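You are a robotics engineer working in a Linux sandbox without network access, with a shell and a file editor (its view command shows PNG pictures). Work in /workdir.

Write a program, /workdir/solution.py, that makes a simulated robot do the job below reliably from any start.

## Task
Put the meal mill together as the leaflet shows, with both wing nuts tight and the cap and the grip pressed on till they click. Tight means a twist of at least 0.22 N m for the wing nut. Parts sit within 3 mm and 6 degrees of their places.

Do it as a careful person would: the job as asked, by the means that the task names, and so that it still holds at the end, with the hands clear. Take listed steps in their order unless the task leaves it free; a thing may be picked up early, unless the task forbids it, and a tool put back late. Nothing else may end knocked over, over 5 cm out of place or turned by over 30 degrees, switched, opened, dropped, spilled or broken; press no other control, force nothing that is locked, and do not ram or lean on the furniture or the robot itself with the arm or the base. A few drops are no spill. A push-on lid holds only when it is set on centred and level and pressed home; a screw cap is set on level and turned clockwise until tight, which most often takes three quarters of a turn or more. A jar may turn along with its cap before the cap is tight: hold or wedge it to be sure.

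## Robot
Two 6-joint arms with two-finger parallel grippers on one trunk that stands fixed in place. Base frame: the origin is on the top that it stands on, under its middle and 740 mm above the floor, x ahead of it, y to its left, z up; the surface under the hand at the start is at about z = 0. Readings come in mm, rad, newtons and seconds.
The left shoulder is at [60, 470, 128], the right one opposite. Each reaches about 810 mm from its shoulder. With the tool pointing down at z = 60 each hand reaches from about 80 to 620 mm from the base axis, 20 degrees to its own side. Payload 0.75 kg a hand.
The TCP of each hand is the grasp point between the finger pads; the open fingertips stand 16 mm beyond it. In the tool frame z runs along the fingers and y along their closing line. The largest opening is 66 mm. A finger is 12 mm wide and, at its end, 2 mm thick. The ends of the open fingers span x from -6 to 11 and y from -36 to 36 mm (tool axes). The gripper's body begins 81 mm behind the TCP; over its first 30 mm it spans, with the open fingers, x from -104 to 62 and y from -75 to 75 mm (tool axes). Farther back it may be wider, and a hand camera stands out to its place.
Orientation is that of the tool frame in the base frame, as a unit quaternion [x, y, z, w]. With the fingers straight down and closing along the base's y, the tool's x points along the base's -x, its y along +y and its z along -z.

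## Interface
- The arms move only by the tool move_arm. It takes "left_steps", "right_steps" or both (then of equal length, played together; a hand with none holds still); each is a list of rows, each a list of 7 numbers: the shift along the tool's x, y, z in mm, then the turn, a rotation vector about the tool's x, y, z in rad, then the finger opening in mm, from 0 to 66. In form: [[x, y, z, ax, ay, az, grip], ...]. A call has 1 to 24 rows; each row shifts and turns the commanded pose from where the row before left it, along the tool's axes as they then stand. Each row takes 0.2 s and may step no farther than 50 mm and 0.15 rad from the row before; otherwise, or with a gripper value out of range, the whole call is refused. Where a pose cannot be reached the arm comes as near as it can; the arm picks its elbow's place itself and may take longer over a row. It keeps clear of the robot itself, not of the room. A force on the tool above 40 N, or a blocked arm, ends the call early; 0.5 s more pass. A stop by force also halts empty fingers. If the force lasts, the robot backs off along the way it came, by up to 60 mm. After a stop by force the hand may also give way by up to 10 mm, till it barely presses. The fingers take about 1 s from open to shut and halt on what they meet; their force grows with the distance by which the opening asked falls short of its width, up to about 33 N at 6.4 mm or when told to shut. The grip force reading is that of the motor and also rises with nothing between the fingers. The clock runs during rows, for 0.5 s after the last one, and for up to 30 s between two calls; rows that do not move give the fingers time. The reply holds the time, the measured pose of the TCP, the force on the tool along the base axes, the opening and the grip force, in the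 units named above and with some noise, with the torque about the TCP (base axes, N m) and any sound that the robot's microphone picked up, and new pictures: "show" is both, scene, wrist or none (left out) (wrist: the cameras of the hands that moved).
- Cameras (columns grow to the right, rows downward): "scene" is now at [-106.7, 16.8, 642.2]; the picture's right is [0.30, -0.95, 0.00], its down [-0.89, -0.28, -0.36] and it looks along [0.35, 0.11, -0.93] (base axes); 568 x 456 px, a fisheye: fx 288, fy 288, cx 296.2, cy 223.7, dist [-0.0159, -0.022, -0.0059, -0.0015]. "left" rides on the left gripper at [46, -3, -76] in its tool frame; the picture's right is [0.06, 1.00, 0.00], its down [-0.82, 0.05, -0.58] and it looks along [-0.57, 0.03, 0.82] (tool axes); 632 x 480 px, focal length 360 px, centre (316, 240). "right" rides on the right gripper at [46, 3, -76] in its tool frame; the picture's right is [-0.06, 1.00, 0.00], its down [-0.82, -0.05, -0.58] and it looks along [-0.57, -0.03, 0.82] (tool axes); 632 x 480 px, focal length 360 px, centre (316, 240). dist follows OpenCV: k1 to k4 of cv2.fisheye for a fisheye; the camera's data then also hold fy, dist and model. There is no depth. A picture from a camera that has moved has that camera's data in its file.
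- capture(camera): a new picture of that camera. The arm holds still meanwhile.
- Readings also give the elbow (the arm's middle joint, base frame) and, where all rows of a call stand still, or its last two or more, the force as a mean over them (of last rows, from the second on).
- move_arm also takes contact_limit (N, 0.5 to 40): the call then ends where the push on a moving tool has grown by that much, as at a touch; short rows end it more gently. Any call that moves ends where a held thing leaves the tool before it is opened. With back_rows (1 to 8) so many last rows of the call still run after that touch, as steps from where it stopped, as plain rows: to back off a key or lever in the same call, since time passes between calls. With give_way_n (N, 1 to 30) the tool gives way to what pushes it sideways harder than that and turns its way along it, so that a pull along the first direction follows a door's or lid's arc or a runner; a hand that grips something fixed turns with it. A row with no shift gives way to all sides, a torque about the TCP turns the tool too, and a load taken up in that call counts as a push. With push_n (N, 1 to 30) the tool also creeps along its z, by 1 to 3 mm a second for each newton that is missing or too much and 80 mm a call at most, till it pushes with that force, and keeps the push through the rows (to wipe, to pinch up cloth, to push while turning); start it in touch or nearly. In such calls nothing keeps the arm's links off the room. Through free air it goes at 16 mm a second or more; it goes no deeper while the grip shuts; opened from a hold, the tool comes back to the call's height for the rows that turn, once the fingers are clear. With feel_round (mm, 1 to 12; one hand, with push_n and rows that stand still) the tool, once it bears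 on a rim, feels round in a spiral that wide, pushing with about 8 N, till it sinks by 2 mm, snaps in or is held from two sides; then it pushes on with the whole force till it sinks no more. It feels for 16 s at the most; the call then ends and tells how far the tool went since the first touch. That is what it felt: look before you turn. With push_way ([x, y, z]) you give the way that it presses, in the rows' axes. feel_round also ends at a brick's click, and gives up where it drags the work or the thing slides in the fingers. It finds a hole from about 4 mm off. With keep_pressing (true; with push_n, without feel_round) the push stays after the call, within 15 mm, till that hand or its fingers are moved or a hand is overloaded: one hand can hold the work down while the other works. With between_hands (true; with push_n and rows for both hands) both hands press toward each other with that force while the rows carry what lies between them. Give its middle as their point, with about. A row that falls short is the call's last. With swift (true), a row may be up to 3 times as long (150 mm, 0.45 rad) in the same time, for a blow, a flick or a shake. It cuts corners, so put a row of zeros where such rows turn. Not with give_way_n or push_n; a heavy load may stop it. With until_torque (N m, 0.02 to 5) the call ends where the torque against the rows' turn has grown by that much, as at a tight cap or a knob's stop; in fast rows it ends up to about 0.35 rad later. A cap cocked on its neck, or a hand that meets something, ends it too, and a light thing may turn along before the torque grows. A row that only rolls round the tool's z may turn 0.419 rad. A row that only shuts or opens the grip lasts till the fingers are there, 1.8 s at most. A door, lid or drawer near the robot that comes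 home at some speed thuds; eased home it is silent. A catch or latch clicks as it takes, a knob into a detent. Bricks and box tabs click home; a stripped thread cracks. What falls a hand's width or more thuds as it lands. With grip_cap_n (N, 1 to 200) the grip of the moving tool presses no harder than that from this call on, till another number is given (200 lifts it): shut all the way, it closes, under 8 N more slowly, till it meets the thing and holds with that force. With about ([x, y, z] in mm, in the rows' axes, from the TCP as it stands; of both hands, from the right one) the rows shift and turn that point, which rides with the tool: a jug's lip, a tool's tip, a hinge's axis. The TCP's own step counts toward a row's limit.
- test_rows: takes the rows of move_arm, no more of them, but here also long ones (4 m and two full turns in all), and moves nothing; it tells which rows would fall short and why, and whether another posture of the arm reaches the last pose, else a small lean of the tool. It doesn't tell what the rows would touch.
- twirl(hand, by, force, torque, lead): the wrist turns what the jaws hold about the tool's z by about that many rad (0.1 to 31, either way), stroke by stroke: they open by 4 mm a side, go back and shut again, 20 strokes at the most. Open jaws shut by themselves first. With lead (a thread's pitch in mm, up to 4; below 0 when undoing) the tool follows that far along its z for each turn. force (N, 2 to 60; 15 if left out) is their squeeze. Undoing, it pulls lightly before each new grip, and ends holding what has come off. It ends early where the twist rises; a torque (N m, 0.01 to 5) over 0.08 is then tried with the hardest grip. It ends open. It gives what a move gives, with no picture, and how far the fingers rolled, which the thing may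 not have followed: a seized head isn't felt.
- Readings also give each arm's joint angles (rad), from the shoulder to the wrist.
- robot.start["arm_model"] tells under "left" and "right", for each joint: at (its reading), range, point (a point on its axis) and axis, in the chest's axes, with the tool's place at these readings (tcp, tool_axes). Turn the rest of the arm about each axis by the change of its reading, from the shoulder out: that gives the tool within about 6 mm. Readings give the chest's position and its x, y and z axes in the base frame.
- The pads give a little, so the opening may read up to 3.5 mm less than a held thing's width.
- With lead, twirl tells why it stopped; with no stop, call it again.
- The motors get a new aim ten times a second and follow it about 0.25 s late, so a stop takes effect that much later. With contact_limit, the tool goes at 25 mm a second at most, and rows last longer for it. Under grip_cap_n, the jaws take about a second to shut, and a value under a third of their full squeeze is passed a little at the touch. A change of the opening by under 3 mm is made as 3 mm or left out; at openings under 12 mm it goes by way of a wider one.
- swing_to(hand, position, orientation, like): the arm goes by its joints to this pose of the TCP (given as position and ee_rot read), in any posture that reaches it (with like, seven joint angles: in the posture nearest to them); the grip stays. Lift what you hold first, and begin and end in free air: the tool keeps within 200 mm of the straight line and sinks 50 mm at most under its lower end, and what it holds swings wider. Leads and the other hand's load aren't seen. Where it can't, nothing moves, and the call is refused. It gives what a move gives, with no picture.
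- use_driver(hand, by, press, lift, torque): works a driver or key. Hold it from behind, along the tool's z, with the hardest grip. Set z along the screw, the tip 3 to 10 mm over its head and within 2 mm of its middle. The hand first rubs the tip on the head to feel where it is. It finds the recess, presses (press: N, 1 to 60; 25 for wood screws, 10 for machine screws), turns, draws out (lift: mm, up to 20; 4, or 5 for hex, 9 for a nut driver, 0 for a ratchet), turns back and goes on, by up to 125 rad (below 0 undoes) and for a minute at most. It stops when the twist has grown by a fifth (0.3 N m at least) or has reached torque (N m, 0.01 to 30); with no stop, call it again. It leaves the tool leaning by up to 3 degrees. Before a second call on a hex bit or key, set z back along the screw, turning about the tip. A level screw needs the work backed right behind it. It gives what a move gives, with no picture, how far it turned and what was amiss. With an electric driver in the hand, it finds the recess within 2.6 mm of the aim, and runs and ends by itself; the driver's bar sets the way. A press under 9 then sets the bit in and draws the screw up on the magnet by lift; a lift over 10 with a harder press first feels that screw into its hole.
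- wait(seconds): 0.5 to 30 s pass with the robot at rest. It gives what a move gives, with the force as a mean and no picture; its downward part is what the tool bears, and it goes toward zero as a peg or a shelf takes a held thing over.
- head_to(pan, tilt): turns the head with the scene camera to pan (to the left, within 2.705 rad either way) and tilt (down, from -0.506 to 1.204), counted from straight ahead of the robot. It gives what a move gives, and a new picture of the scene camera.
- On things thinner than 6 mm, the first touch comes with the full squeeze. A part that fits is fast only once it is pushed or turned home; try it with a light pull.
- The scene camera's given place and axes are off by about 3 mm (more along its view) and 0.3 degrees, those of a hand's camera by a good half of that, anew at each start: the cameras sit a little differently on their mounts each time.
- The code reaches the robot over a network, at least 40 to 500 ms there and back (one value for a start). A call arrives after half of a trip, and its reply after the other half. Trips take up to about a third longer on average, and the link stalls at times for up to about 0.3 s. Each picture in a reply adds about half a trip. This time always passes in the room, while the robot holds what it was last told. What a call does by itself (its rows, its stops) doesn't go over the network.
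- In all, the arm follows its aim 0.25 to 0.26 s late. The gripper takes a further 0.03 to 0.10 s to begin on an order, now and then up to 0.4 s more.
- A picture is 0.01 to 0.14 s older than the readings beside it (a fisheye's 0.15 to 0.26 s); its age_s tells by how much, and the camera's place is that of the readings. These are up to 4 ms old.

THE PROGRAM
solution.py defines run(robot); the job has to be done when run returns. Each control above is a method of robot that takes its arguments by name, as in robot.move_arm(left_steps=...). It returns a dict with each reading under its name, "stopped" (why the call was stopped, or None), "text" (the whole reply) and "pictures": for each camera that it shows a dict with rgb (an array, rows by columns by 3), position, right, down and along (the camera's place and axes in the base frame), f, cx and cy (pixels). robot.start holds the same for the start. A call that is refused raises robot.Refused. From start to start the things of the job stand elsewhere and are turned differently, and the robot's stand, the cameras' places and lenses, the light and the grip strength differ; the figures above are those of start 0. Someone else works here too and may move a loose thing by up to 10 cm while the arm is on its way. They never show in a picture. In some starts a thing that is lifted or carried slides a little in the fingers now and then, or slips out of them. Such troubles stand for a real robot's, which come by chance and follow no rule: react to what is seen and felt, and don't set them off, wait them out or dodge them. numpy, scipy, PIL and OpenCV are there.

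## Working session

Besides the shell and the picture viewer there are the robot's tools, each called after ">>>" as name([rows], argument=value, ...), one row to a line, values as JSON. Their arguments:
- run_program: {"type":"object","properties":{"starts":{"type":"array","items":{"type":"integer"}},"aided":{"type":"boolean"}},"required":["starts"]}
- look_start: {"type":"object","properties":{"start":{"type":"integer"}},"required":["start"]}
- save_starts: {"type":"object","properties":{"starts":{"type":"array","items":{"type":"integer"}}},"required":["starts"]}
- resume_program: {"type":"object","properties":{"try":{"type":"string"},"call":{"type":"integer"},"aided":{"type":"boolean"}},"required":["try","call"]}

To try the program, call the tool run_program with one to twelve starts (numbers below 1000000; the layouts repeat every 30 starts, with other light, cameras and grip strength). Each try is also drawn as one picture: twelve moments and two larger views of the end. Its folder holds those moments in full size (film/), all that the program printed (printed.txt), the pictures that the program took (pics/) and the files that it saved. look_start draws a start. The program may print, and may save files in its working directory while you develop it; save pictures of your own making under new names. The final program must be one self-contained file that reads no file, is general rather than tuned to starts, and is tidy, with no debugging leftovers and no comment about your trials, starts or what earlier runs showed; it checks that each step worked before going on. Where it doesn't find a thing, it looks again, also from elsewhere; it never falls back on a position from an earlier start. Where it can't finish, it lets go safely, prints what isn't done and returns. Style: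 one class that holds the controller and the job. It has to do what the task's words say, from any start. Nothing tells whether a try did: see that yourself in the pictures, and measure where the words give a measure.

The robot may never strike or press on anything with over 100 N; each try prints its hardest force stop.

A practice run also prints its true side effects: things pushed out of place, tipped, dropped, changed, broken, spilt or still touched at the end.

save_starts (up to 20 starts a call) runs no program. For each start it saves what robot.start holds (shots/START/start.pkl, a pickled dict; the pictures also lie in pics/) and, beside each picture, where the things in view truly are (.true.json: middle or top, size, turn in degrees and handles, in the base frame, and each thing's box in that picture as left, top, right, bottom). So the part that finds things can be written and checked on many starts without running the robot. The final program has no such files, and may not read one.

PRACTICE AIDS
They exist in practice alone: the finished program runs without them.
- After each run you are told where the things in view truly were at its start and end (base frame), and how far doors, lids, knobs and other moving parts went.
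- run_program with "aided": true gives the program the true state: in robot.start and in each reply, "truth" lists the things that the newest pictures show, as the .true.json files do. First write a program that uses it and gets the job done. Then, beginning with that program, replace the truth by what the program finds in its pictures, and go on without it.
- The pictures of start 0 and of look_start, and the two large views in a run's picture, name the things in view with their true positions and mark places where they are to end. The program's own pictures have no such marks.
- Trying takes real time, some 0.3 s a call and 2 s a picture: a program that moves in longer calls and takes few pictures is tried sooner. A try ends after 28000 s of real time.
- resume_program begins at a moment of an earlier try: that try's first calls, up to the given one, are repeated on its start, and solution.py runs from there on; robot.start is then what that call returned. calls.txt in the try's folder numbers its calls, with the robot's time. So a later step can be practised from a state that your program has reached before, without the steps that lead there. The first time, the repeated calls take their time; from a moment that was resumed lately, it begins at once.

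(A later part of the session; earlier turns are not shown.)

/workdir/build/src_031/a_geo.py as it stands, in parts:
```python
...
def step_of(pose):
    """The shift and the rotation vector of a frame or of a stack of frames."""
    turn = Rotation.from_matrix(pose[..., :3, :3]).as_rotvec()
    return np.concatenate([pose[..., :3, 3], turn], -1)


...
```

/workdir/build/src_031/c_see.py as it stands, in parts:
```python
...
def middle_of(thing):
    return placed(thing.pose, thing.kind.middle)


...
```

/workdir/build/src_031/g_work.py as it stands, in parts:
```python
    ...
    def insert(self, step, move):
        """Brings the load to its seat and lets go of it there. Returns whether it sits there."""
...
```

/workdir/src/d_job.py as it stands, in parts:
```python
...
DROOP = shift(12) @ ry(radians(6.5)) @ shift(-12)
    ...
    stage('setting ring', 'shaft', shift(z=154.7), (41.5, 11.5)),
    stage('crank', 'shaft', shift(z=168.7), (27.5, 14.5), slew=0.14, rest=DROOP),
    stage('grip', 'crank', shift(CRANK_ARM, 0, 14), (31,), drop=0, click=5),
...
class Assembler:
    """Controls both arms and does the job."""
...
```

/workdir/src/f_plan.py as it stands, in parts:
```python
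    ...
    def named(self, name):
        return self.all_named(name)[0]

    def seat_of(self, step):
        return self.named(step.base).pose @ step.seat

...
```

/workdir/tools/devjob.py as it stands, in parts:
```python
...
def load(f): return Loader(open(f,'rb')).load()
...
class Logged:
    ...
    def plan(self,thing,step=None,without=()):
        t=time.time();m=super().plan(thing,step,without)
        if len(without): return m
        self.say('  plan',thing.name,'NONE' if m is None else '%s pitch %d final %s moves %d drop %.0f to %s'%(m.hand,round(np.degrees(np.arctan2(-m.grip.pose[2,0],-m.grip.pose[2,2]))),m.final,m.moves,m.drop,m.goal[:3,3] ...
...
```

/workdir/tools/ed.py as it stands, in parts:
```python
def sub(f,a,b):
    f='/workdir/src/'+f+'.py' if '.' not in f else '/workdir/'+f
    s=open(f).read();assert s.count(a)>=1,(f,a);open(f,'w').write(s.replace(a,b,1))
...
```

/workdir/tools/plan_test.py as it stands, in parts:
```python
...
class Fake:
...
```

```bash
cd /workdir && cp solution.py tools/harness.py && cat tools/devjob.py && cat tools/plan_test.py && cat tools/lg.sh && ls runs/031_start13 | head -40
```

```text
from dev import *
import io
NAME={'meal pan':'pan','mill shaft':'shaft','feed worm':'worm','crank grip':'grip','shaft cap':'cap'}
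def truth_things(start):
    seen={}
    for c in ('scene','left','right'):
        for t in json.load(open(f'/workdir/shots/{start%30}/pics/000_{c}.true.json'))['things']: seen[(t['name'],tuple(t['centre']))]=t
    return list(seen.values())
def truth_pose(t):
    n=NAME.get(t['name'],t['name']);K=KINDS[n];c=np.array(t['centre'])
    yaw=radians(t['yaw'])+(pi/2 if n in('bridge','hopper') else 0)
    if t['tilt']<20: R=rz(yaw)
    elif t['tilt']>160: R=rz(yaw)@ry(pi)
    else: R=rz(yaw)@rx(radians(90 if n!='grip' else 87))@rz(-pi/2)
    return n,shift(*c)@R@shift(*-K.middle)
def new(n,T): return Record(name=n,kind=KINDS[n],pose=T,seated=False)
def keep_outs(M): return [new('leaflet',M),new('tin',M@shift(268,-490))]
def from_truth(L):
    out=[]
    for t in L:
        if t['name'] in('peg board','shaft block','bridge rest'): continue
        n,T=truth_pose(t);out.append(new(n,T))
        if n=='shaft': out.append(new('block',T@shift(30,0,-6)@rz(pi/2)))
        if n=='bridge': out.append(new('rest',T@shift(0,0,-12)))
    return out
def start_no(): return int(os.getcwd().split('start')[-1].split('_')[0])
class Saver(pickle.Pickler):
    def persistent_id(self,o):
        if isinstance(o,Record):
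            for n,k in KINDS.items():
                if k is o: return n
class Loader(pickle.Unpickler):
    def persistent_load(self,n): return KINDS[n]
def save(o,f):
    with open(f,'wb') as h: Saver(h).dump(o)
def load(f): return Loader(open(f,'rb')).load()
class Spy:
    "counts and logs the calls"
    def __init__(self,robot,job): self.r=robot;self.start=robot.start;self.Refused=robot.Refused;self.job=job;self.n=0;self.log=[];self.spent=0
    def __getattr__(self,name):
        f=getattr(self.r,name)
        def call(**k):
            t=time.time();r=f(**k);self.spent+=time.time()-t;self.n+=1;self.last=r
            if r.get('truth'): self.truth=r['truth']
            if name not in('capture','test_rows'):
                self.log.append(dict(n=self.n,name=name,args=k,reply={a:b for a,b in r.items() if a not in('pictures','truth')},aim={h:a.aim for h,a in self.job.arms.items()},lag={h:a.lag for h,a in self.job.arms.items()},way={h:a.way for h,a in self.job.arms.items()}))
                extra=[l for l in r['text'].split('\n') if any(w in l.lower() for w in('heard','click','snap','thud','sound','felt','feel','crack','as far as','twist','slid'))]
                if r['stopped'] or extra: self.job.say('   [%d %s] %s %s'%(self.n,name,r['stopped'],' | '.join(extra)[:400]))
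            return r
        return call
class Logged:
    "keeps every view, with the things as they were believed, for later study"
    tag=''
    def setup(self):
        self.robot=Spy(self.robot,self);self.views=[];self.t0=time.time();self.out=open('log.txt','w')
    def say(self,*a): print(*a,file=self.out,flush=True)
    def look(self,camera):
        v=super().look(camera);r=self.robot.last
        v.rgb=r['pictures'][camera]['rgb'];v.tag=self.tag;v.truth=r.get('truth');v.n=self.robot.n;v.pose0=v.pose;v.table=self.table_colour[camera]
        v.before=[(t.name,t.pose,t.seated) for t in self.things];self.pending=getattr(self,'pending',[])+[v]
        return v
    def flush(self,keep=False):
        os.makedirs('v',exist_ok=True)
        for v in getattr(self,'pending',[]):
            d={k:x for k,x in vars(v).items() if k not in('image','edges','clear','colours','rgb','open')};d['after']=[(t.name,t.pose,t.seated) for t in self.things]
            d['png']=cv2.imencode('.png',v.rgb)[1];pickle.dump(d,open('v/%04d.pkl'%v.n,'wb'))
        self.pending=[]
    def report(self,what,thing,ref):
        e=step_of(inv(ref)@thing.pose);e[:3]=ref[:3,:3]@e[:3];e[3:]=np.degrees(ref[:3,:3]@e[3:])
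        V=[v.n for v in getattr(self,'pending',[])];self.flush()
        self.say('  %4d %-22s d=%s r=%s fit %.2f sc %.2f open %s %s'%(self.robot.n,what,e[:3].round(1),e[3:].round(1),getattr(thing,'fit',0),getattr(thing,'score',0),[round(a.opening,1) for a in self.arms.values()],V or ''))
    def true(self,names):
        T=getattr(self.robot,'truth',None)
        if isinstance(T,dict): T=T['things']
        if isinstance(T,list): self.say('      TRUE',' ; '.join('%s %s y%d t%d'%(t['name'],np.round(t['centre']).astype(int),t['yaw'],t['tilt']) for t in T if NAME.get(t['name'],t['name']) in names and t['centre'][2]>24))
    def survey(self,views):
        V=super().survey(views)
        if not hasattr(self,'views_n'): self.views_n=[v.n for v in V];self.view_poses=[v.pose for v in V];self.say('misfit',len(self.misfit),np.sqrt((self.misfit**2).mean(0)),'views',len(V))
        self.flush();return V
    def check_truth(self):
        import find_test;self.found=[];bad,sc,ex=find_test.check(self,'start%d'%start_no());self.say('FOUND bad',bad,'missing',self.missing())
    def search(self,name,everywhere):
        self.say('  SEARCH',name,everywhere);super().search(name,everywhere);self.flush();self.say('   got',[(t.name,middle_of(t).round(),round(float(t.score),2)) for t in self.all_named(name) if not t.seated],'missing',self.missing())
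    def misplaced(self):
        r=super().misplaced();self.say('  misplaced',[t.name for t in r]);return r
    def peek(self,hand,thing):
        if self.robot.start.get('truth'): self.true((thing.name,'crank'))
    def sight(self,hand,*a,**k):
        V=super().sight(hand,*a,**k);T=self.turning_parts()
        self.say('      views',[(round(float(np.degrees(np.arctan2(*v.pose[1::-1,2])))),round(float(np.degrees(np.arcsin(-v.pose[2,2]))))) for v in V],'shaft lean %s yaw %.0f'%(np.degrees(T[0].pose[:2,2]).round(1),np.degrees(np.arctan2(*T[0].pose[1::-1,0]))%90) if T else '','trim',step_of(self.arms[hand].trim)[:3].round(1));return V
    def tighten(self,thing):
        r=super().tighten(thing);self.true((thing.name,));self.say('  tight',r);return r
    def recover(self,thing):
        self.say('  RECOVER',thing.name);r=super().recover(thing);self.say('  recovered',r);return r
    def put_away(self,move):
        self.say('  PUT AWAY');return super().put_away(move)
    def insert(self,step,move):
        r=super().insert(step,move);self.true((step.name,'shaft','crank'));return r
    def inspect(self,thing):
        b=thing.pose;n=thing.name;r=super().inspect(thing);self.report('inspect %s%s'%(n,'' if r else ' NO '+thing.name),thing,b);return r
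    def plan(self,thing,step=None,without=()):
        t=time.time();m=super().plan(thing,step,without)
        if len(without): return m
        self.say('  plan',thing.name,'NONE' if m is None else '%s pitch %d final %s moves %d drop %.0f to %s'%(m.hand,round(np.degrees(np.arctan2(-m.grip.pose[2,0],-m.grip.pose[2,2]))),m.final,m.moves,m.drop,m.goal[:3,3].round()),'%.1fs'%(time.time()-t));return m
    def travel(self,hand,goal,*a,**k):
        r=super().travel(hand,goal,*a,**k)
        if not r: self.say('  travel failed',hand,np.round(goal,2))
        return r
    def checkpoint(self,name):
        self.flush();d={k:v for k,v in vars(self).items() if k not in('robot','views','out','pending','reply','t0','found')}
        save(dict(state=d,n=self.robot.n),f'ck_{name}.pkl');pickle.dump(self.robot.log,open('calls.pkl','wb'))
        self.say('CHECKPOINT',name,'call',self.robot.n,'real %.0f (robot %.0f) clock %.0f'%(time.time()-self.t0,self.robot.spent,self.reply['clock']))
    def restore(self,f):
        D=load(f);self.floor=0.0;vars(self).update(D['state']);self.robot.n=D['n'];self.reply=self.robot.start
def load_view(run,n):
    if not os.path.isdir(run): run=glob.glob(f'/workdir/runs/{run}*')[0]
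    v=Record(**pickle.load(open(f'{run}/v/{n:04d}.pkl','rb')));v.rgb=cv2.imdecode(v.png,1)
    v.image=cv2.GaussianBlur(v.rgb.astype(np.float32),(0,0),0.7);v.clear=np.ones(v.image.shape[:2],np.float32)
    for s in v.screens: v.clear*=1-silhouette(v,s)
    v.edges=edge_map(v.image)*v.clear[...,None];v.colours=colour_maps(v.image,v.clear,v.table);return v
from devjob import *
class Fake:
    def __init__(s,r): s.start=r;s.n=0
    def test_rows(s,**k): s.n+=1;return {'text':''}
def pitch_of(g): return round(np.degrees(np.arctan2(-g.pose[2,0],-g.pose[2,2])))
def world(s):
    MM=pickle.load(open('/workdir/mills.pkl','rb'));r=pickle.load(open(f'/workdir/shots/{s}/start.pkl','rb'));a=Assembler(Fake(r))
    for arm in a.arms.values(): arm.joints=arm.rest
    a.floor=0.0;a.mill=Record(name='mill',kind=KINDS['mill'],pose=MM[s],seated=True);a.things=[a.mill,new('tin',MM[s]@shift(268,-490))]
    a.things+=from_truth(truth_things(s));return a
def clear(a,t,out,depth=0):
    m=a.plan(t)
    if m is None:
        b=a.blocker(t,None)
        if b is None or depth>1: out.append('STUCK-'+t.name);return False
        if not clear(a,b,out,depth+1): return False
        return clear(a,t,out,depth+1)
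    t.pose=m.goal;out.append('[%s]'%t.name);return True
if __name__=='__main__':
  for s in map(int,sys.argv[1:]):
    a=world(s);out=[];t00=time.time()
    for t in a.misplaced(): clear(a,t,out)
    for st in STAGES:
        l=[t for t in a.things if t.name==st.name and not t.seated]
        if not l: out.append(st.name+':absent');continue
        t=max(l,key=lambda t:t.pose[1,3]*np.sign(st.seat[1,3]));t0=time.time();txt=st.name[:4]+':'
        for k in range(7):
            m=a.plan(t,st)
            if m is None:
                b=a.blocker(t,st)
                if b is not None and clear(a,b,out): continue
                txt+='NONE';t.pose=a.seat_of(st);break
            txt+='%s%d'%(m.hand[0],pitch_of(m.grip))+('d%d'%m.drop if m.drop>2 else '')+('' if m.final else '>')
            t.pose=a.seat_of(st)@m.goal if m.final else m.goal
            if m.final: break
        if st.name=='shaft': t.pose=a.seat_of(st)@rz(-pi/2)
        t.seated=True
        if os.environ.get('V') or 'NONE' in txt or '>' in txt or time.time()-t0>3: out.append(txt+('(%.0fs)'%(time.time()-t0) if time.time()-t0>3 else ''))
    print(s,a.mill.pose[:2,3].round(),' '.join(out),'%.0fs'%(time.time()-t00),'tests',a.robot.n,flush=True)
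#!/bin/bash
# lg.sh run from-pattern max-lines
d=/workdir/runs/$1; [ -d $d ] || d=$(ls -d /workdir/runs/${1:-*}* | tail -1)
sed -E 's/ +/ /g; s/\[ /[/g; s/ \]/]/g; s/-0\. /0 /g; s/\. / /g; s/\.\]/]/g; s/ open \[[^]]*\]//; s/ fit 0.00 sc 0.00//; s/ sc [0-9.]+//' $d/log.txt | sed -n "/${2:-.}/,\$p" | awk '/travel failed|as far as/{n++; if(n>4) next} {print}' | cut -c1-${W:-150} | head -n ${3:-70}; tail -n 6 $d/printed.txt | cut -c1-200
calls.pkl
calls.txt
ck_0.pkl
ck_1.pkl
ck_10.pkl
ck_11.pkl
ck_12.pkl
ck_13.pkl
ck_2.pkl
ck_3.pkl
ck_4.pkl
ck_5.pkl
ck_6.pkl
ck_7.pkl
ck_8.pkl
ck_9.pkl
ck_end.pkl
ck_found.pkl
film
film.png
log.txt
pics
printed.txt
solution.py
v
```

```bash
cd /workdir && export OMP_NUM_THREADS=1 OPENBLAS_NUM_THREADS=1 && cat > tools/ck.py <<'EOF'
from devjob import *
from plan_test import Fake,pitch_of
def from_ck(run,ck):
    d=glob.glob('/workdir/runs/%s'%run)[0];s=int(d.split('start')[-1].split('_')[0])
    r=pickle.load(open(f'/workdir/shots/{s%30}/start.pkl','rb'));a=Assembler(Fake(r))
    vars(a).update(load(f'{d}/ck_{ck}.pkl')['state']);return a
EOF
cat > /tmp/t1.py <<'EOF'
import sys;sys.path[:0]=['/workdir/tools']
from ck import *
for run in ('031_start13','031_start0'):
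    a=from_ck(run,13)
    for t in a.things: print(t.name,t.seated,middle_of(t).round(1),np.degrees(step_of(t.pose)[3:]).round(1))
    st=STAGES[13];t=a.named('crank')
    print(a.plan(t,st), a.plan(t))
    seats=a.seat_of(st)@rz(np.arange(st.order)*2*pi/st.order)
    print(st.order,seats[:,:3,0])
EOF
python /tmp/t1.py
```

```text
mill True [335.1  69.3 104.2] [ 0.   0.  -0.4]
leaflet False [604.8 449.8 130.5] [0.  0.  1.5]
tin False [ 611.5 -403.9   88. ] [-0.  -0.  -2.1]
block False [271.4 252.3  12.9] [ 0.   0.  21.9]
board False [260.3 400.2   9.9] [-0.  -0.  89.4]
setting ring True [342.6  69.4 212.3] [ -0.8  -0.5 -87.6]
spacer True [342.3  -4.3 173. ] [-0.  -0.2 -0. ]
bridge True [342.1  69.4 188.1] [  0.4   0.  179.6]
rest False [ 522.1 -165.     6. ] [-0.   0.  36.4]
worm True [343.   69.7 128.6] [-0.1  0.3  3.2]
spacer True [342.7 142.9 173.4] [  0.1  -0.4 -89.4]
wing nut True [343.2 142.9 202.1] [ 0.2  0.2 16. ]
bush True [342.3  69.1 194. ] [-0.3  0.3 92.6]
grip False [390.7 477.6  14.7] [-67.   67.1  70.6]
wing nut True [342.4  -4.3 205.4] [ -0.7   0.6 155.9]
cap False [ 303.5 -290.     9.9] [-0.  -0.  -0.3]
hopper True [343.1  70.2 130.1] [ -0.1  -0.  179.4]
pan True [325.2  69.8  25.3] [ -0.    0.  -90.5]
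cone burr True [343.1  69.5  96.1] [  0.1  -0.1 -92.3]
ring burr True [342.1  69.5  93.3] [  0.1  -0.2 -90.1]
crank False [ 333.6 -134.    22.4] [ -0.   -0.  -92.7]
shaft True [342.6  69.2 150. ] [ 0.1 -0.1 92.1]
None namespace(hand='right', grip=namespace(width=14, cost=0.0, pose=array([[-1.,  0.,  0., 33.],
       [ 0.,  1.,  0.,  0.],
       [-0.,  0., -1., 20.],
       [ 0.,  0.,  0.,  1.]]), run_up=55.0), turn=array([[ 1., -0.,  0.,  0.],
       [ 0.,  1.,  0.,  0.],
       [ 0.,  0.,  1.,  0.],
       [ 0.,  0.,  0.,  1.]]), final=False, moves=1, goal=array([[   0.87,   -0.5 ,    0.  ,  253.83],
       [   0.5 ,    0.87,    0.  , -177.7 ],
       [   0.  ,    0.  ,    1.  ,    0.  ],
       [   0.  ,    0.  ,    0.  ,    1.  ]]), drop=0.0)
1 [[-0.04  1.    0.  ]]
mill True [332.4 -27.7 104.1] [0.  0.  0.3]
leaflet False [585.9 331.3 130.5] [ 0.   0.  -1.6]
tin False [ 613.  -492.8   88. ] [-0.   0.   0.9]
board False [242.3 328.2  10. ] [ 0.  -0.  86.7]
block False [122.3  74.4  12.9] [ 0.  -0.  25.5]
cap False [ 154.8 -294.9    9.9] [-0.  -0.  -1.3]
setting ring True [339.6 -28.5 212.4] [  -0.4   -0.8 -160.8]
bridge True [339.  -28.2 188. ] [  -0.2    0.1 -179.7]
rest False [ 547.8 -207.     5.9] [ 0.  -0.  19.4]
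bush True [339.6 -28.5 194. ] [-1.   0.3 78.6]
worm True [340.2 -28.4 128. ] [ 1.  -0.6 -4.6]
wing nut True [339.1  46.3 202. ] [  0.4  -0.3 105.9]
grip False [332.  343.9  14.7] [-72.9  63.1  76.8]
wing nut True [ 340.2 -102.1  204.6] [ 0.6 -0.2 20.2]
pan True [320.6 -29.1  25.3] [  0.  -0. -89.]
spacer True [ 339.3 -102.1  173.4] [ 0.2 -0.1 -0.3]
shaft True [339.6 -28.3 150. ] [ 0.4 -0.1 -8. ]
ring burr True [340.  -27.   93.2] [  0.4  -0.4 -91.1]
hopper True [339.2 -27.6 130.2] [  0.   0. 180.]
crank False [521.3 -31.2  22.4] [  0.   -0.  -50.5]
spacer True [339.4  46.2 173.1] [ -0.2  -0.6 -88.4]
cone burr True [340.  -28.1  96.3] [0.2 0.  0.6]
None namespace(hand='left', grip=namespace(width=14, cost=0.24, pose=array([[-0.91,  0.  ,  0.41, 28.27],
       [ 0.  ,  1.  ,  0.  ,  0.  ],
       [-0.41,  0.  , -0.91, 20.27],
       [ 0.  ,  0.  ,  0.  ,  1.  ]]), run_up=55.0), turn=array([[ 1., -0.,  0.,  0.],
       [ 0.,  1.,  0.,  0.],
       [ 0.,  0.,  1.,  0.],
       [ 0.,  0.,  0.,  1.]]), final=False, moves=1, goal=array([[  -0.5 ,    0.87,    0.  ,  127.96],
       [  -0.87,   -0.5 ,    0.  , -121.87],
       [   0.  ,    0.  ,    1.  ,    0.  ],
       [   0.  ,    0.  ,    0.  ,    1.  ]]), drop=0.0)
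1 [[ 0.99 -0.14  0.  ]]
```

```bash
cd /workdir && python - <<'EOF'
import sys
sys.path.insert(0,'/workdir/tools')
from ed import *
sub('src/d_job.py',"(27.5, 14.5), slew=0.14, rest=DROOP)","(27.5, 14.5), order=4, slew=0.14, rest=DROOP)")
EOF
W=140 tools/lg.sh 031_start24 "." 400 | grep -v -E "settled|pre-grasp| grasp|views|hold moved" | head -150
```

```text
FOUND bad ['spacer off 140 tilt 0/90'] missing []
CHECKPOINT found call 79 real 298 (robot 193) clock 201
 misplaced ['cone burr', 'spacer']
 84 inspect cone burr d=[-2.4 -0.8 -0.4] r=[0 0 91.3] fit 0.74 [82, 84]
 plan cone burr left pitch 0 final False moves 1 drop 0 to [142 71 0] 0.5s
 96 in hand d=[0.2 0.1 -0.8] r=[-0.1 -0.2 -0.3] fit 0.78 [96]
 100 set down d=[-0.2 -0.1 0] r=[-0.2 -0.1 0.2] fit 0.74 [98]
 misplaced ['spacer']
 108 inspect spacer NO spacer d=[0 0 -0] r=[0 0 0] fit 0.52 [106, 108]
 SEARCH spacer False
 got [('spacer', array([155., 287., 10]), 0.8), ('spacer', array([472., -451., 9]), 0.3)] missing []
 misplaced ['spacer']
 121 inspect spacer NO spacer d=[0 0 0] r=[0 0 0] fit 0.21 [118, 121]
 SEARCH spacer False
 got [('spacer', array([155., 287., 10]), 0.8), ('spacer', array([373., -279., 9]), 0.39)] missing []
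 misplaced []
CHECKPOINT 0 call 129 real 441 (robot 325) clock 361
STAGE 0 pan
 134 inspect pan d=[-0.3 -0.1 0.2] r=[0 0 -0.3] fit 0.68 [131, 134]
 plan pan right pitch -8 final True moves 1 drop 0 to [0 0 0] 0.2s
 142 in hand d=[-0.2 0.2 0.1] r=[0.2 1.2 -0.1] fit 0.54 [142]
 148 sighted d=[-8.3 -0.2 -1.4] r=[-1 -0.9 -0.3] fit 0.58 [148]
 165 gate 89/0 short 0.4 d=[88.6 0.8 -0.1] r=[-0.1 0.4 0.2] fit 0.90 
 168 let go d=[-0.1 1.3 0] r=[0 0 -0.1] fit 1.00 [168]
 TRUE meal pan [321 -28 25] y-90 t0 ; mill shaft [249 188 104] y-100 t0
CHECKPOINT 1 call 168 real 534 (robot 411) clock 437
STAGE 1 shaft
 174 inspect shaft d=[0.1 1.4 -0.1] r=[0.4 -0.4 90.7] fit 0.70 [172, 174]
 plan shaft left pitch 24 final True moves 1 drop 0 to [0 0 0] 0.1s
 183 in hand d=[-0.4 -1.1 -2.9] r=[-0.5 0.8 1] fit 0.67 [183]
 192 sighted d=[2.1 3.5 0.3] r=[0.2 -0.5 0] fit 0.56 [187, 189, 192]
 199 sighted d=[-1 -0.3 3.6] r=[-0.4 -0.1 0.7] fit 0.52 [194, 196, 199]
 205 gate 22/0 short 21.8 d=[-1.6 -3 -0.2] r=[-0.9 -0.2 -0.2] fit 0.76 
 211 gate 22/1 short 1.8 d=[0.1 0.7 -20.2] r=[-0.1 0.1 -0.3] fit 0.76 
 216 let go d=[-0.1 -0.1 -1.1] r=[-0.1 0 1.1] fit 0.70 [214, 216]
 TRUE mill shaft [340 -30 150] y-178 t0
CHECKPOINT 2 call 216 real 659 (robot 527) clock 542
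STAGE 2 cone burr
 221 inspect cone burr d=[-0.6 -0.3 -0.7] r=[0 0 90.1] fit 0.73 [219, 221]
 plan cone burr right pitch 50 final True moves 1 drop 10 to [0 0 0] 2.5s
 232 in hand d=[1.8 -1.6 0.2] r=[-3 -3.5 0.1] fit 0.63 [232]
 [234 move_arm] stopped in row 9 (right hand): the held thing left the tool; the commanded pose is now the measured one heard: thud, thud
 RECOVER cone burr
 SEARCH cone burr False
 got [('cone burr', array([288., 196., 17]), 0.29)] missing []
 249 inspect cone burr NO cone burr d=[0 0 -0] r=[0 0 -0] fit 0.45 [247, 249]
 SEARCH cone burr True
 got [('cone burr', array([-32., -206., 17]), 0.6)] missing []
 293 inspect cone burr d=[-16.6 -6.7 -0.1] r=[0 0 19.3] fit 0.62 [290, 293]
 recovered True
 298 inspect cone burr d=[0.8 -0.1 0.1] r=[0 0 0.1] fit 0.60 [295, 298]
 plan cone burr right pitch 84 final True moves 1 drop 13 to [0 0 0] 2.2s
 309 in hand d=[-0.7 0.1 -1.5] r=[0.2 -0.5 1.8] fit 0.70 [309]
 314 sighted d=[1.2 1 2.7] r=[-0.6 0.2 1.2] fit 0.65 [314]
 320 gate 168/0 short 0.5 d=[-0.5 1.1 -8.5] r=[0 0.1 0.3] fit 0.70 
 326 gate 138/0 short -0.9 d=[-0.4 1 -9.9] r=[-0.1 0 0.1] fit 0.69 
 336 gate 68/0 short 48.7 d=[0.6 2.1 -6] r=[0.1 -1.1 0.2] fit 0.68 
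 340 gate 68/1 short 47.7 d=[2.7 1.3 -6.9] r=[0.2 -1.1 0.2] fit 0.70 
 342 sighted d=[3.6 0 -4.3] r=[0.2 0.6 -1.5] fit 0.70 [342]
 346 sighted d=[-0.1 -0.5 2.5] r=[0.6 0 -2.1] fit 0.64 [346]
 353 gate 68/0 short 46.5 d=[0.2 -0.8 -8.1] r=[0.3 -1.3 0] fit 0.69 
 357 gate 68/1 short 46.4 d=[1.7 -0.3 -8.2] r=[0.2 -1.3 0.2] fit 0.70 
 359 sighted d=[1.7 0.2 -2.3] r=[-0.3 -0.5 -1.8] fit 0.65 [359]
 367 gate 68/0 short 47.3 d=[0.3 0.6 -7.4] r=[0.1 -1.3 -0.2] fit 0.69 
 371 gate 68/1 short 47.3 d=[1.5 0.4 -7.4] r=[0.3 -1.1 0] fit 0.72 
 373 sighted d=[1.5 0 -2.6] r=[-0.2 -0.6 -1.7] fit 0.61 [373]
 379 gate 68/0 short 47.5 d=[0.4 0.3 -7.1] r=[0.2 -1.3 -0.1] fit 0.66 
 383 gate 68/1 short 47.1 d=[2.4 -0.2 -7.6] r=[0.3 -1.4 -0.3] fit 0.69 
 TRUE mill shaft [340 -30 150] y179 t0 ; cone burr [338 -30 285] y127 t4
 PUT AWAY
 392 set down d=[1.7 -0.2 1] r=[0 0 -0.3] fit 0.64 [390]
 398 inspect cone burr d=[0.2 0.1 -0.1] r=[0 0 0.4] fit 0.58 [396, 398]
 plan cone burr right pitch -72 final True moves 1 drop 10 to [0 0 0] 0.9s
 407 in hand d=[-0.2 0.2 -0.4] r=[-0.3 0.4 -0.8] fit 0.57 [407]
 412 sighted d=[1.1 0.7 5.8] r=[-0.1 -0.3 -0.4] fit 0.55 [412]
 419 gate 168/0 short -0.6 d=[0.1 0.1 -9.6] r=[0 0 -0.1] fit 0.55 
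 425 gate 138/0 short -1.0 d=[-1.5 1.4 -10] r=[-0.2 -0.1 0.2] fit 0.59 
 435 gate 68/0 short 50.3 d=[-0.1 2.7 -7.7] r=[0.3 -1 0.2] fit 0.55 
 439 gate 68/1 short 50.3 d=[1 2.1 -7.7] r=[0.7 -1.1 0.4] fit 0.56 
 441 sighted d=[0.5 0.7 -2.6] r=[0.1 0.8 11.7] fit 0.59 [441]
 448 sighted d=[1.3 0.5 0.5] r=[0.4 -0.5 2.7] fit 0.58 [444, 446, 448]
 454 gate 68/0 short 51.5 d=[0.8 1.3 -6.5] r=[0.5 -1.1 0.6] fit 0.63 
 458 gate 68/1 short 51.3 d=[0.8 1.6 -6.7] r=[0.5 -1 0.5] fit 0.59 
 464 sighted d=[-1.2 -0.1 -1.6] r=[-0.6 -0.3 10.4] fit 0.59 [460, 462, 464]
 470 sighted d=[0.9 -0.2 5.2] r=[0.6 -0.4 2.9] fit 0.59 [470]
 476 gate 68/0 short 50.9 d=[-0.4 0.8 -7.1] r=[0.3 -0.5 0] fit 0.60 
 480 gate 68/1 short 51.0 d=[1.1 1.5 -7] r=[0.4 -0.8 0.1] fit 0.61 
 482 sighted d=[0 0.6 -1.5] r=[0.7 0.4 12.6] fit 0.63 [482]
 487 sighted d=[0.1 -0.1 1.9] r=[0.1 0.2 0.8] fit 0.60 [487]
 493 gate 68/0 short 50.8 d=[-0.2 0.3 -7.2] r=[0.3 -0.9 0.2] fit 0.60 
 497 gate 68/1 short 50.7 d=[0.1 0.2 -7.3] r=[0.4 -1.2 0.1] fit 0.60 
 TRUE mill shaft [340 -30 150] y137 t0 ; cone burr [340 -30 288] y132 t4
 PUT AWAY
 506 set down d=[1.1 0.7 0.8] r=[0 0 -0.2] fit 0.55 [504]
 513 inspect cone burr d=[-0.1 -0.2 -0.1] r=[151.4 -86.9 -43.5] fit 0.62 [511, 513]
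 plan cone burr right pitch -72 final True moves 1 drop 17 to [0 0 0] 0.5s
 522 in hand d=[-0.4 0.2 -0.9] r=[1.1 -0.4 1.9] fit 0.55 [522]
 527 sighted d=[0.3 -0.5 3] r=[-1 0.3 0.4] fit 0.55 [527]
 532 gate 168/0 short -7.1 d=[0 0.4 -16.1] r=[-0.9 0.4 0] fit 0.56 
 534 sighted d=[-0.5 -0.3 -0.9] r=[-1 0.6 -1.2] fit 0.53 [534]
 541 gate 168/0 short 2.6 d=[0.2 0.3 -6.4] r=[0.5 -0.3 0.4] fit 0.60 
 546 gate 138/0 short 10.6 d=[0.1 1.7 1.6] r=[1.1 -0.4 0.3] fit 0.55 
 550 gate 138/1 short 4.7 d=[-0.3 1.5 -4.3] r=[0.7 -0.3 0.5] fit 0.57 
 552 sighted d=[-1.3 1 -1.3] r=[1.3 -0.9 2.3] fit 0.54 [552]
 561 gate 138/0 short -0.4 d=[-0.2 0.8 -9.4] r=[0.2 -0.1 0.3] fit 0.56 
 571 gate 68/0 short 44.1 d=[-0.2 1.7 -7.3] r=[0 -0.7 0.3] fit 0.56 
 575 gate 68/1 short 44.3 d=[1 1.1 -7.1] r=[0 -1.5 0.1] fit 0.59 
 577 sighted d=[-0.1 0.7 -0.5] r=[1.1 -1.1 12.1] fit 0.54 [577]
 TRUE mill shaft [340 -30 150] y139 t0 ; cone burr [339 -30 279] y95 t2
 PUT AWAY
 584 set down d=[-1.1 0.6 -1] r=[-0.1 0.2 0.2] fit 0.59 [582]
 590 inspect cone burr d=[-0.5 3.1 -0.1] r=[-152.3 84.7 -43.4] fit 0.59 [588, 590]
 plan cone burr left pitch -72 final True moves 1 drop 7 to [0 0 0] 0.8s
 [593 move_arm] None left hand out of reach, approached as far as the arm can: row 8 (row 8: the arm can't take that pose from this posture;
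 travel failed left [1.56 0.7 1.11 -0.52 1.12 1.28]
 599 inspect cone burr d=[0.2 -1 -0.1] r=[153.7 -82.8 43.5] fit 0.60 [597, 599]
 plan cone burr left pitch 84 final True moves 1 drop 10 to [0 0 0] 1.2s
 610 in hand d=[0.6 -0.5 -2.5] r=[0.5 0.2 -1.5] fit 0.68 [610]
 620 sighted d=[0.5 1.6 6.8] r=[-1.4 -0.9 -1.5] fit 0.45 [615, 617, 620]
 625 sighted d=[0.6 -1 1.1] r=[1.1 1.3 -0.3] fit 0.62 [625]
 631 gate 168/0 short 0.2 d=[-1.4 -0.5 -8.8] r=[0.1 -0.1 -0.1] fit 0.61 
 637 gate 138/0 short -0.4 d=[-1.9 -2.6 -9.4] r=[0.1 0.1 -0.3] fit 0.71 
 647 gate 68/0 short 51.9 d=[-0.2 -3.6 -6.1] r=[-0.6 -0.9 -0.2] fit 0.67 
 651 gate 68/1 short 51.6 d=[1 -2.6 -6.4] r=[-1 -1 0] fit 0.70 
 653 sighted d=[1.7 -2 -5.8] r=[-0.4 0 11.2] fit 0.70 [653]
 656 sighted d=[-0.3 -0.8 3.1] r=[-1.7 -0.1 -1.5] fit 0.71 [656]
 666 gate 68/0 short 52.6 d=[-0.8 -1.4 -5.4] r=[-0.7 -0.9 0.1] fit 0.77 
 669 gate 68/1 short 52.5 d=[-0.8 -2.1 -5.5] r=[-0.9 -0.8 -0.3] fit 0.72 
 671 sighted d=[-0.2 -0.4 -9.8] r=[-1.9 -0.6 -1.2] fit 0.75 [671]
 681 gate 68/0 short 52.3 d=[0.3 -1.7 -5.7] r=[-0.6 -0.5 -0.2] fit 0.82 
 684 gate 68/1 short 52.2 d=[0.6 -2.2 -5.8] r=[-0.9 -0.8 -0] fit 0.82 
 686 sighted d=[0.2 -0.7 -7.5] r=[-0.9 -0.8 6] fit 0.81 [686]
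 TRUE mill shaft [343 -27 150] y116 t3 ; cone burr [348 -21 282] y82 t6
 PUT AWAY
 693 set down d=[-0.1 2.2 -1.6] r=[-6 -3.5 -0.3] fit 0.86 [691]
 700 inspect cone burr d=[-1.4 1.5 -0.2] r=[0 0 2.8] fit 0.46 [698, 700]
 plan cone burr left pitch 84 final True moves 1 drop 17 to [0 0 0] 0.3s
 708 in hand d=[0.5 0.9 -4] r=[-0.7 -0.4 -0.8] fit 0.67 [708]
 713 sighted d=[-0.4 -0.3 6.4] r=[0.1 -0.2 0.6] fit 0.65 [713]
 718 gate 168/0 short 10.3 d=[-0.5 0.5 1.3] r=[-0.3 -0.5 0] fit 0.65 
 722 gate 168/1 short 10.3 d=[-0.6 -0.6 1.3] r=[-0.5 -0.7 -0.4] fit 0.66 
 724 sighted d=[-2.8 -2.8 -2.8] r=[-1.5 -2.8 1.5] fit 0.71 [724]
 727 sighted d=[2.9 2.8 2.5] r=[-0.7 0.8 5.4] fit 0.72 [727]
 730 sighted d=[0.3 0.2 3.7] r=[-0.1 -0.2 0.7] fit 0.69 [730]
 735 gate 168/0 short -0.1 d=[-1.4 -0.3 -9.1] r=[0.2 0.1 -0.2] fit 0.73 
 741 gate 138/0 short 0.3 d=[-2.6 -0.7 -8.7] r=[0.5 0.1 -0.5] fit 0.72 
 751 gate 68/0 short 44.8 d=[-0.7 -2.8 -6.6] r=[-0.8 -0.7 0.1] fit 0.72 
 754 gate 68/1 short 44.9 d=[-0.4 -2.8 -6.5] r=[-0.9 -0.7 0.1] fit 0.76 
 759 sighted d=[0.8 -1.5 -3] r=[-2.5 -1.8 0.7] fit 0.56 [756, 759]
 769 gate 68/0 short 46.1 d=[-0.1 -2.7 -5.2] r=[-0.8 -1 -0.3] fit 0.82 
```

```bash
cd /workdir && grep -h "TRUE.*cone" runs/03[01]*/log.txt | cut -c1-120 | head -30; W=140 tools/lg.sh 031_start24 "769 gate" 400 | grep -v -E "settled|pre-grasp| grasp|views|hold moved|sighted|gate" | head -90
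```

```text
      TRUE mill shaft [340 -30 150] y-98 t0 ; cone burr [340 -30  97] y83 t0
      TRUE mill shaft [340  70 150] y89 t0 ; cone burr [341  72 289] y-175 t1
      TRUE mill shaft [340  70 150] y91 t0 ; cone burr [340  70  97] y179 t0
      TRUE mill shaft [ 340 -130  150] y94 t0 ; cone burr [ 340 -130   97] y-86 t0
      TRUE mill shaft [340 -30 150] y179 t0 ; cone burr [338 -30 285] y127 t4
      TRUE mill shaft [340 -30 150] y137 t0 ; cone burr [340 -30 288] y132 t4
      TRUE mill shaft [340 -30 150] y139 t0 ; cone burr [339 -30 279] y95 t2
      TRUE mill shaft [343 -27 150] y116 t3 ; cone burr [348 -21 282] y82 t6
      TRUE mill shaft [340 -31 150] y106 t0 ; cone burr [341 -25 281] y68 t7
      TRUE mill shaft [340 -30 150] y73 t0 ; cone burr [340 -30 282] y150 t3
      TRUE mill shaft [340 -30 150] y51 t0 ; cone burr [339 -27 286] y117 t5
      TRUE mill shaft [336 -30 150] y45 t3 ; cone burr [335 -28 286] y93 t2
      TRUE mill shaft [340 -30 150] y34 t0 ; cone burr [341 -27 270] y84 t6
      TRUE mill shaft [339 -29 150] y57 t1 ; cone burr [339 -29 283] y85 t2
      TRUE mill shaft [341 -30 150] y86 t0 ; cone burr [340 -30  97] y86 t0
      TRUE mill shaft [ 340 -131  150] y-177 t0 ; cone burr [ 340 -130   97] y3 t0
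 TRUE mill shaft [340 -31 150] y106 t0 ; cone burr [341 -25 281] y68 t7
 PUT AWAY
 781 set down d=[-1.6 2.2 -0.9] r=[-7.4 -3.9 -3.3] fit 0.83 [779]
 789 inspect cone burr d=[-2.9 1.1 0.2] r=[0 0 -2.7] fit 0.53 [787, 789]
 plan cone burr left pitch -72 final True moves 1 drop 17 to [0 0 0] 0.3s
 799 in hand d=[-0.8 0.7 -1.2] r=[0.4 -0.5 1] fit 0.56 [799]
 TRUE mill shaft [340 -30 150] y73 t0 ; cone burr [340 -30 282] y150 t3
 PUT AWAY
 912 set down d=[-0.5 -0.7 -0.9] r=[0.1 0 -0.2] fit 0.57 [910]
 920 inspect cone burr d=[0.2 -2.3 1.4] r=[-40 77.6 21.2] fit 0.65 [918, 920]
 plan cone burr left pitch 84 final True moves 1 drop 20 to [0 0 0] 0.5s
 928 in hand d=[-0.4 0.2 -3.2] r=[-0.2 -1.2 1.7] fit 0.68 [928]
 TRUE mill shaft [340 -30 150] y51 t0 ; cone burr [339 -27 286] y117 t5
 PUT AWAY
 1027 set down d=[-2.9 1.1 -2.8] r=[-4.5 -3.8 0.9] fit 0.82 [1025]
 1034 inspect cone burr d=[-2.8 -0.2 -3.5] r=[2.6 -6.5 -1.5] fit 0.62 [1032, 1034]
 plan cone burr left pitch 84 final True moves 1 drop 17 to [0 0 0] 0.5s
 1042 in hand d=[-0.2 0.6 -0.4] r=[0.3 -0.2 1] fit 0.65 [1042]
 TRUE mill shaft [336 -30 150] y45 t3 ; cone burr [335 -28 286] y93 t2
 PUT AWAY
 1087 set down d=[0.7 -1.6 -0.5] r=[0.1 0 -0.4] fit 0.72 [1085]
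 1096 inspect cone burr d=[1.4 -2.4 3.4] r=[41.5 -69 -19.3] fit 0.59 [1093, 1096]
 plan cone burr left pitch 84 final True moves 1 drop 17 to [0 0 0] 0.6s
 1105 in hand d=[-0.6 0.5 -3.5] r=[-0.9 0.1 0.7] fit 0.68 [1105]
 [1167 move_arm] stopped in row 19 (left hand): the force on the tool passed its limit at 42 N (the readings are from after the stop); the c
 TRUE mill shaft [340 -30 150] y34 t0 ; cone burr [341 -27 270] y84 t6
 PUT AWAY
 1187 set down d=[-8 12.4 -2.2] r=[-4.5 -0.1 1.3] fit 0.80 [1185]
 1195 inspect cone burr d=[-7.4 10.9 -3.6] r=[-10.7 15 5.4] fit 0.62 [1193, 1195]
 plan cone burr left pitch 84 final True moves 1 drop 10 to [0 0 0] 0.5s
 1203 in hand d=[-0.3 -0.1 -0.5] r=[0.6 0.2 0.8] fit 0.70 [1203]
 TRUE mill shaft [339 -29 150] y57 t1 ; cone burr [339 -29 283] y85 t2
 PUT AWAY
 1296 set down d=[1.2 0.2 -0.4] r=[-0.1 -0.3 -0.2] fit 0.80 [1294]
 1302 inspect cone burr d=[-0.4 0.1 3.5] r=[10.6 -15.1 -4] fit 0.62 [1300, 1302]
 plan cone burr left pitch 84 final True moves 1 drop 13 to [0 0 0] 0.5s
 1310 in hand d=[-0.6 0.6 -4] r=[-0.4 -0.3 0.5] fit 0.73 [1310]
 1351 let go d=[0.1 -0.5 -0.4] r=[-1 -0.2 2.9] fit 0.58 [1349, 1351]
 TRUE mill shaft [341 -30 150] y86 t0 ; cone burr [340 -30 97] y86 t0
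CHECKPOINT 3 call 1351 real 3403 (robot 3070) clock 2749
STAGE 3 worm
 1358 inspect worm d=[-1.7 0.5 -0.2] r=[0 0 3.3] fit 0.72 [1356, 1358]
 plan worm right pitch 40 final True moves 1 drop 0 to [0 0 -0] 0.5s
 1367 in hand d=[0.2 -0.1 -0.1] r=[0.1 -0.8 0] fit 0.71 [1367]
 1463 let go d=[0.1 0.2 -1.2] r=[0.3 0 -2.4] fit 0.63 [1461, 1463]
 TRUE mill shaft [340 -30 150] y69 t0 ; feed worm [340 -30 130] y-25 t0
CHECKPOINT 4 call 1463 real 3715 (robot 3357) clock 2972
STAGE 4 ring burr
 1470 inspect ring burr d=[1.4 -0.4 -1.6] r=[0 0 0.8] fit 0.62 [1468, 1470]
 plan ring burr right pitch 54 final True moves 1 drop 6 to [0 0 0] 1.1s
 1478 in hand d=[0.2 -0.1 -0] r=[0.1 0 -0.4] fit 0.62 [1478]
 1483 entry d=[-0.9 2.5 -3.3] r=[0.4 0.3 -0.6] fit 0.58 [1483]
 1496 let go d=[0 -0.4 -1.1] r=[-0.1 -0.1 1] fit 0.65 [1496]
 TRUE mill shaft [340 -30 150] y69 t0 ; ring burr [340 -30 94] y91 t0
CHECKPOINT 5 call 1496 real 3804 (robot 3435) clock 3051
STAGE 5 hopper
 1502 inspect hopper d=[-0.6 -0.5 -1.7] r=[-0.1 0 -0.3] fit 0.72 [1500, 1502]
 plan hopper left pitch 0 final True moves 1 drop 0 to [0 0 0] 0.2s
 1511 in hand d=[2.6 -2 -1.4] r=[-1.3 -1.4 -0.3] fit 0.64 [1511]
 1517 entry d=[2.2 3.8 -1.3] r=[0.4 0.6 0.2] fit 0.66 [1515, 1517]
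 1547 let go d=[-0.4 -0.7 -1.3] r=[0 0.1 0.4] fit 0.75 [1545, 1547]
 TRUE mill shaft [340 -30 150] y69 t0 ; hopper [340 -31 132] y90 t0
CHECKPOINT 6 call 1547 real 3961 (robot 3570) clock 3173
STAGE 6 spacer
 1554 inspect spacer d=[0.1 0 -0.1] r=[0 0 -8.6] fit 0.88 [1552, 1554]
 plan spacer left pitch -12 final True moves 1 drop 0 to [0 0 0] 0.5s
 1563 in hand d=[-0.3 0.1 -2] r=[-0.3 -0.2 0.2] fit 0.77 [1563]
 1644 let go d=[-0.2 0.2 -0.9] r=[-0.3 0.9 -0.6] fit 0.74 [1642, 1644]
 TRUE mill shaft [340 -30 150] y69 t0 ; spacer [340 44 175] y-142 t0
CHECKPOINT 7 call 1644 real 4210 (robot 3794) clock 3384
STAGE 7 spacer
 1650 inspect spacer NO spacer d=[0 0 0] r=[0 0 -0] fit 0.53 [1648, 1650]
 SEARCH spacer False
 got [('spacer', array([434., -230., 9]), 0.23)] missing []
 1661 inspect spacer NO spacer d=[0 0 0] r=[0 0 -0] fit 0.36 [1659, 1661]
 SEARCH spacer True
 got [('spacer', array([429., -314., 9]), 0.42)] missing []
 1701 inspect spacer NO spacer d=[0 0 -0] r=[0 0 -0] fit 0.59 [1699, 1701]
 SEARCH spacer False
 got [('spacer', array([435., -247., 21]), 0.39)] missing []
 1712 inspect spacer NO spacer d=[0 0 0] r=[0 0 -0] fit 0.34 [1710, 1712]
 SEARCH spacer True
 got [('spacer', array([264., 224., 9]), 0.32)] missing []
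 1753 inspect spacer NO spacer d=[0 0 0] r=[0 0 0] fit 0.55 [1750, 1753]
FAILED 7 spacer the spacer is not to be found
CHECKPOINT end call 1754 real 4458 (robot 4025) clock 3668
the cone burr has slipped out of the right hand
```

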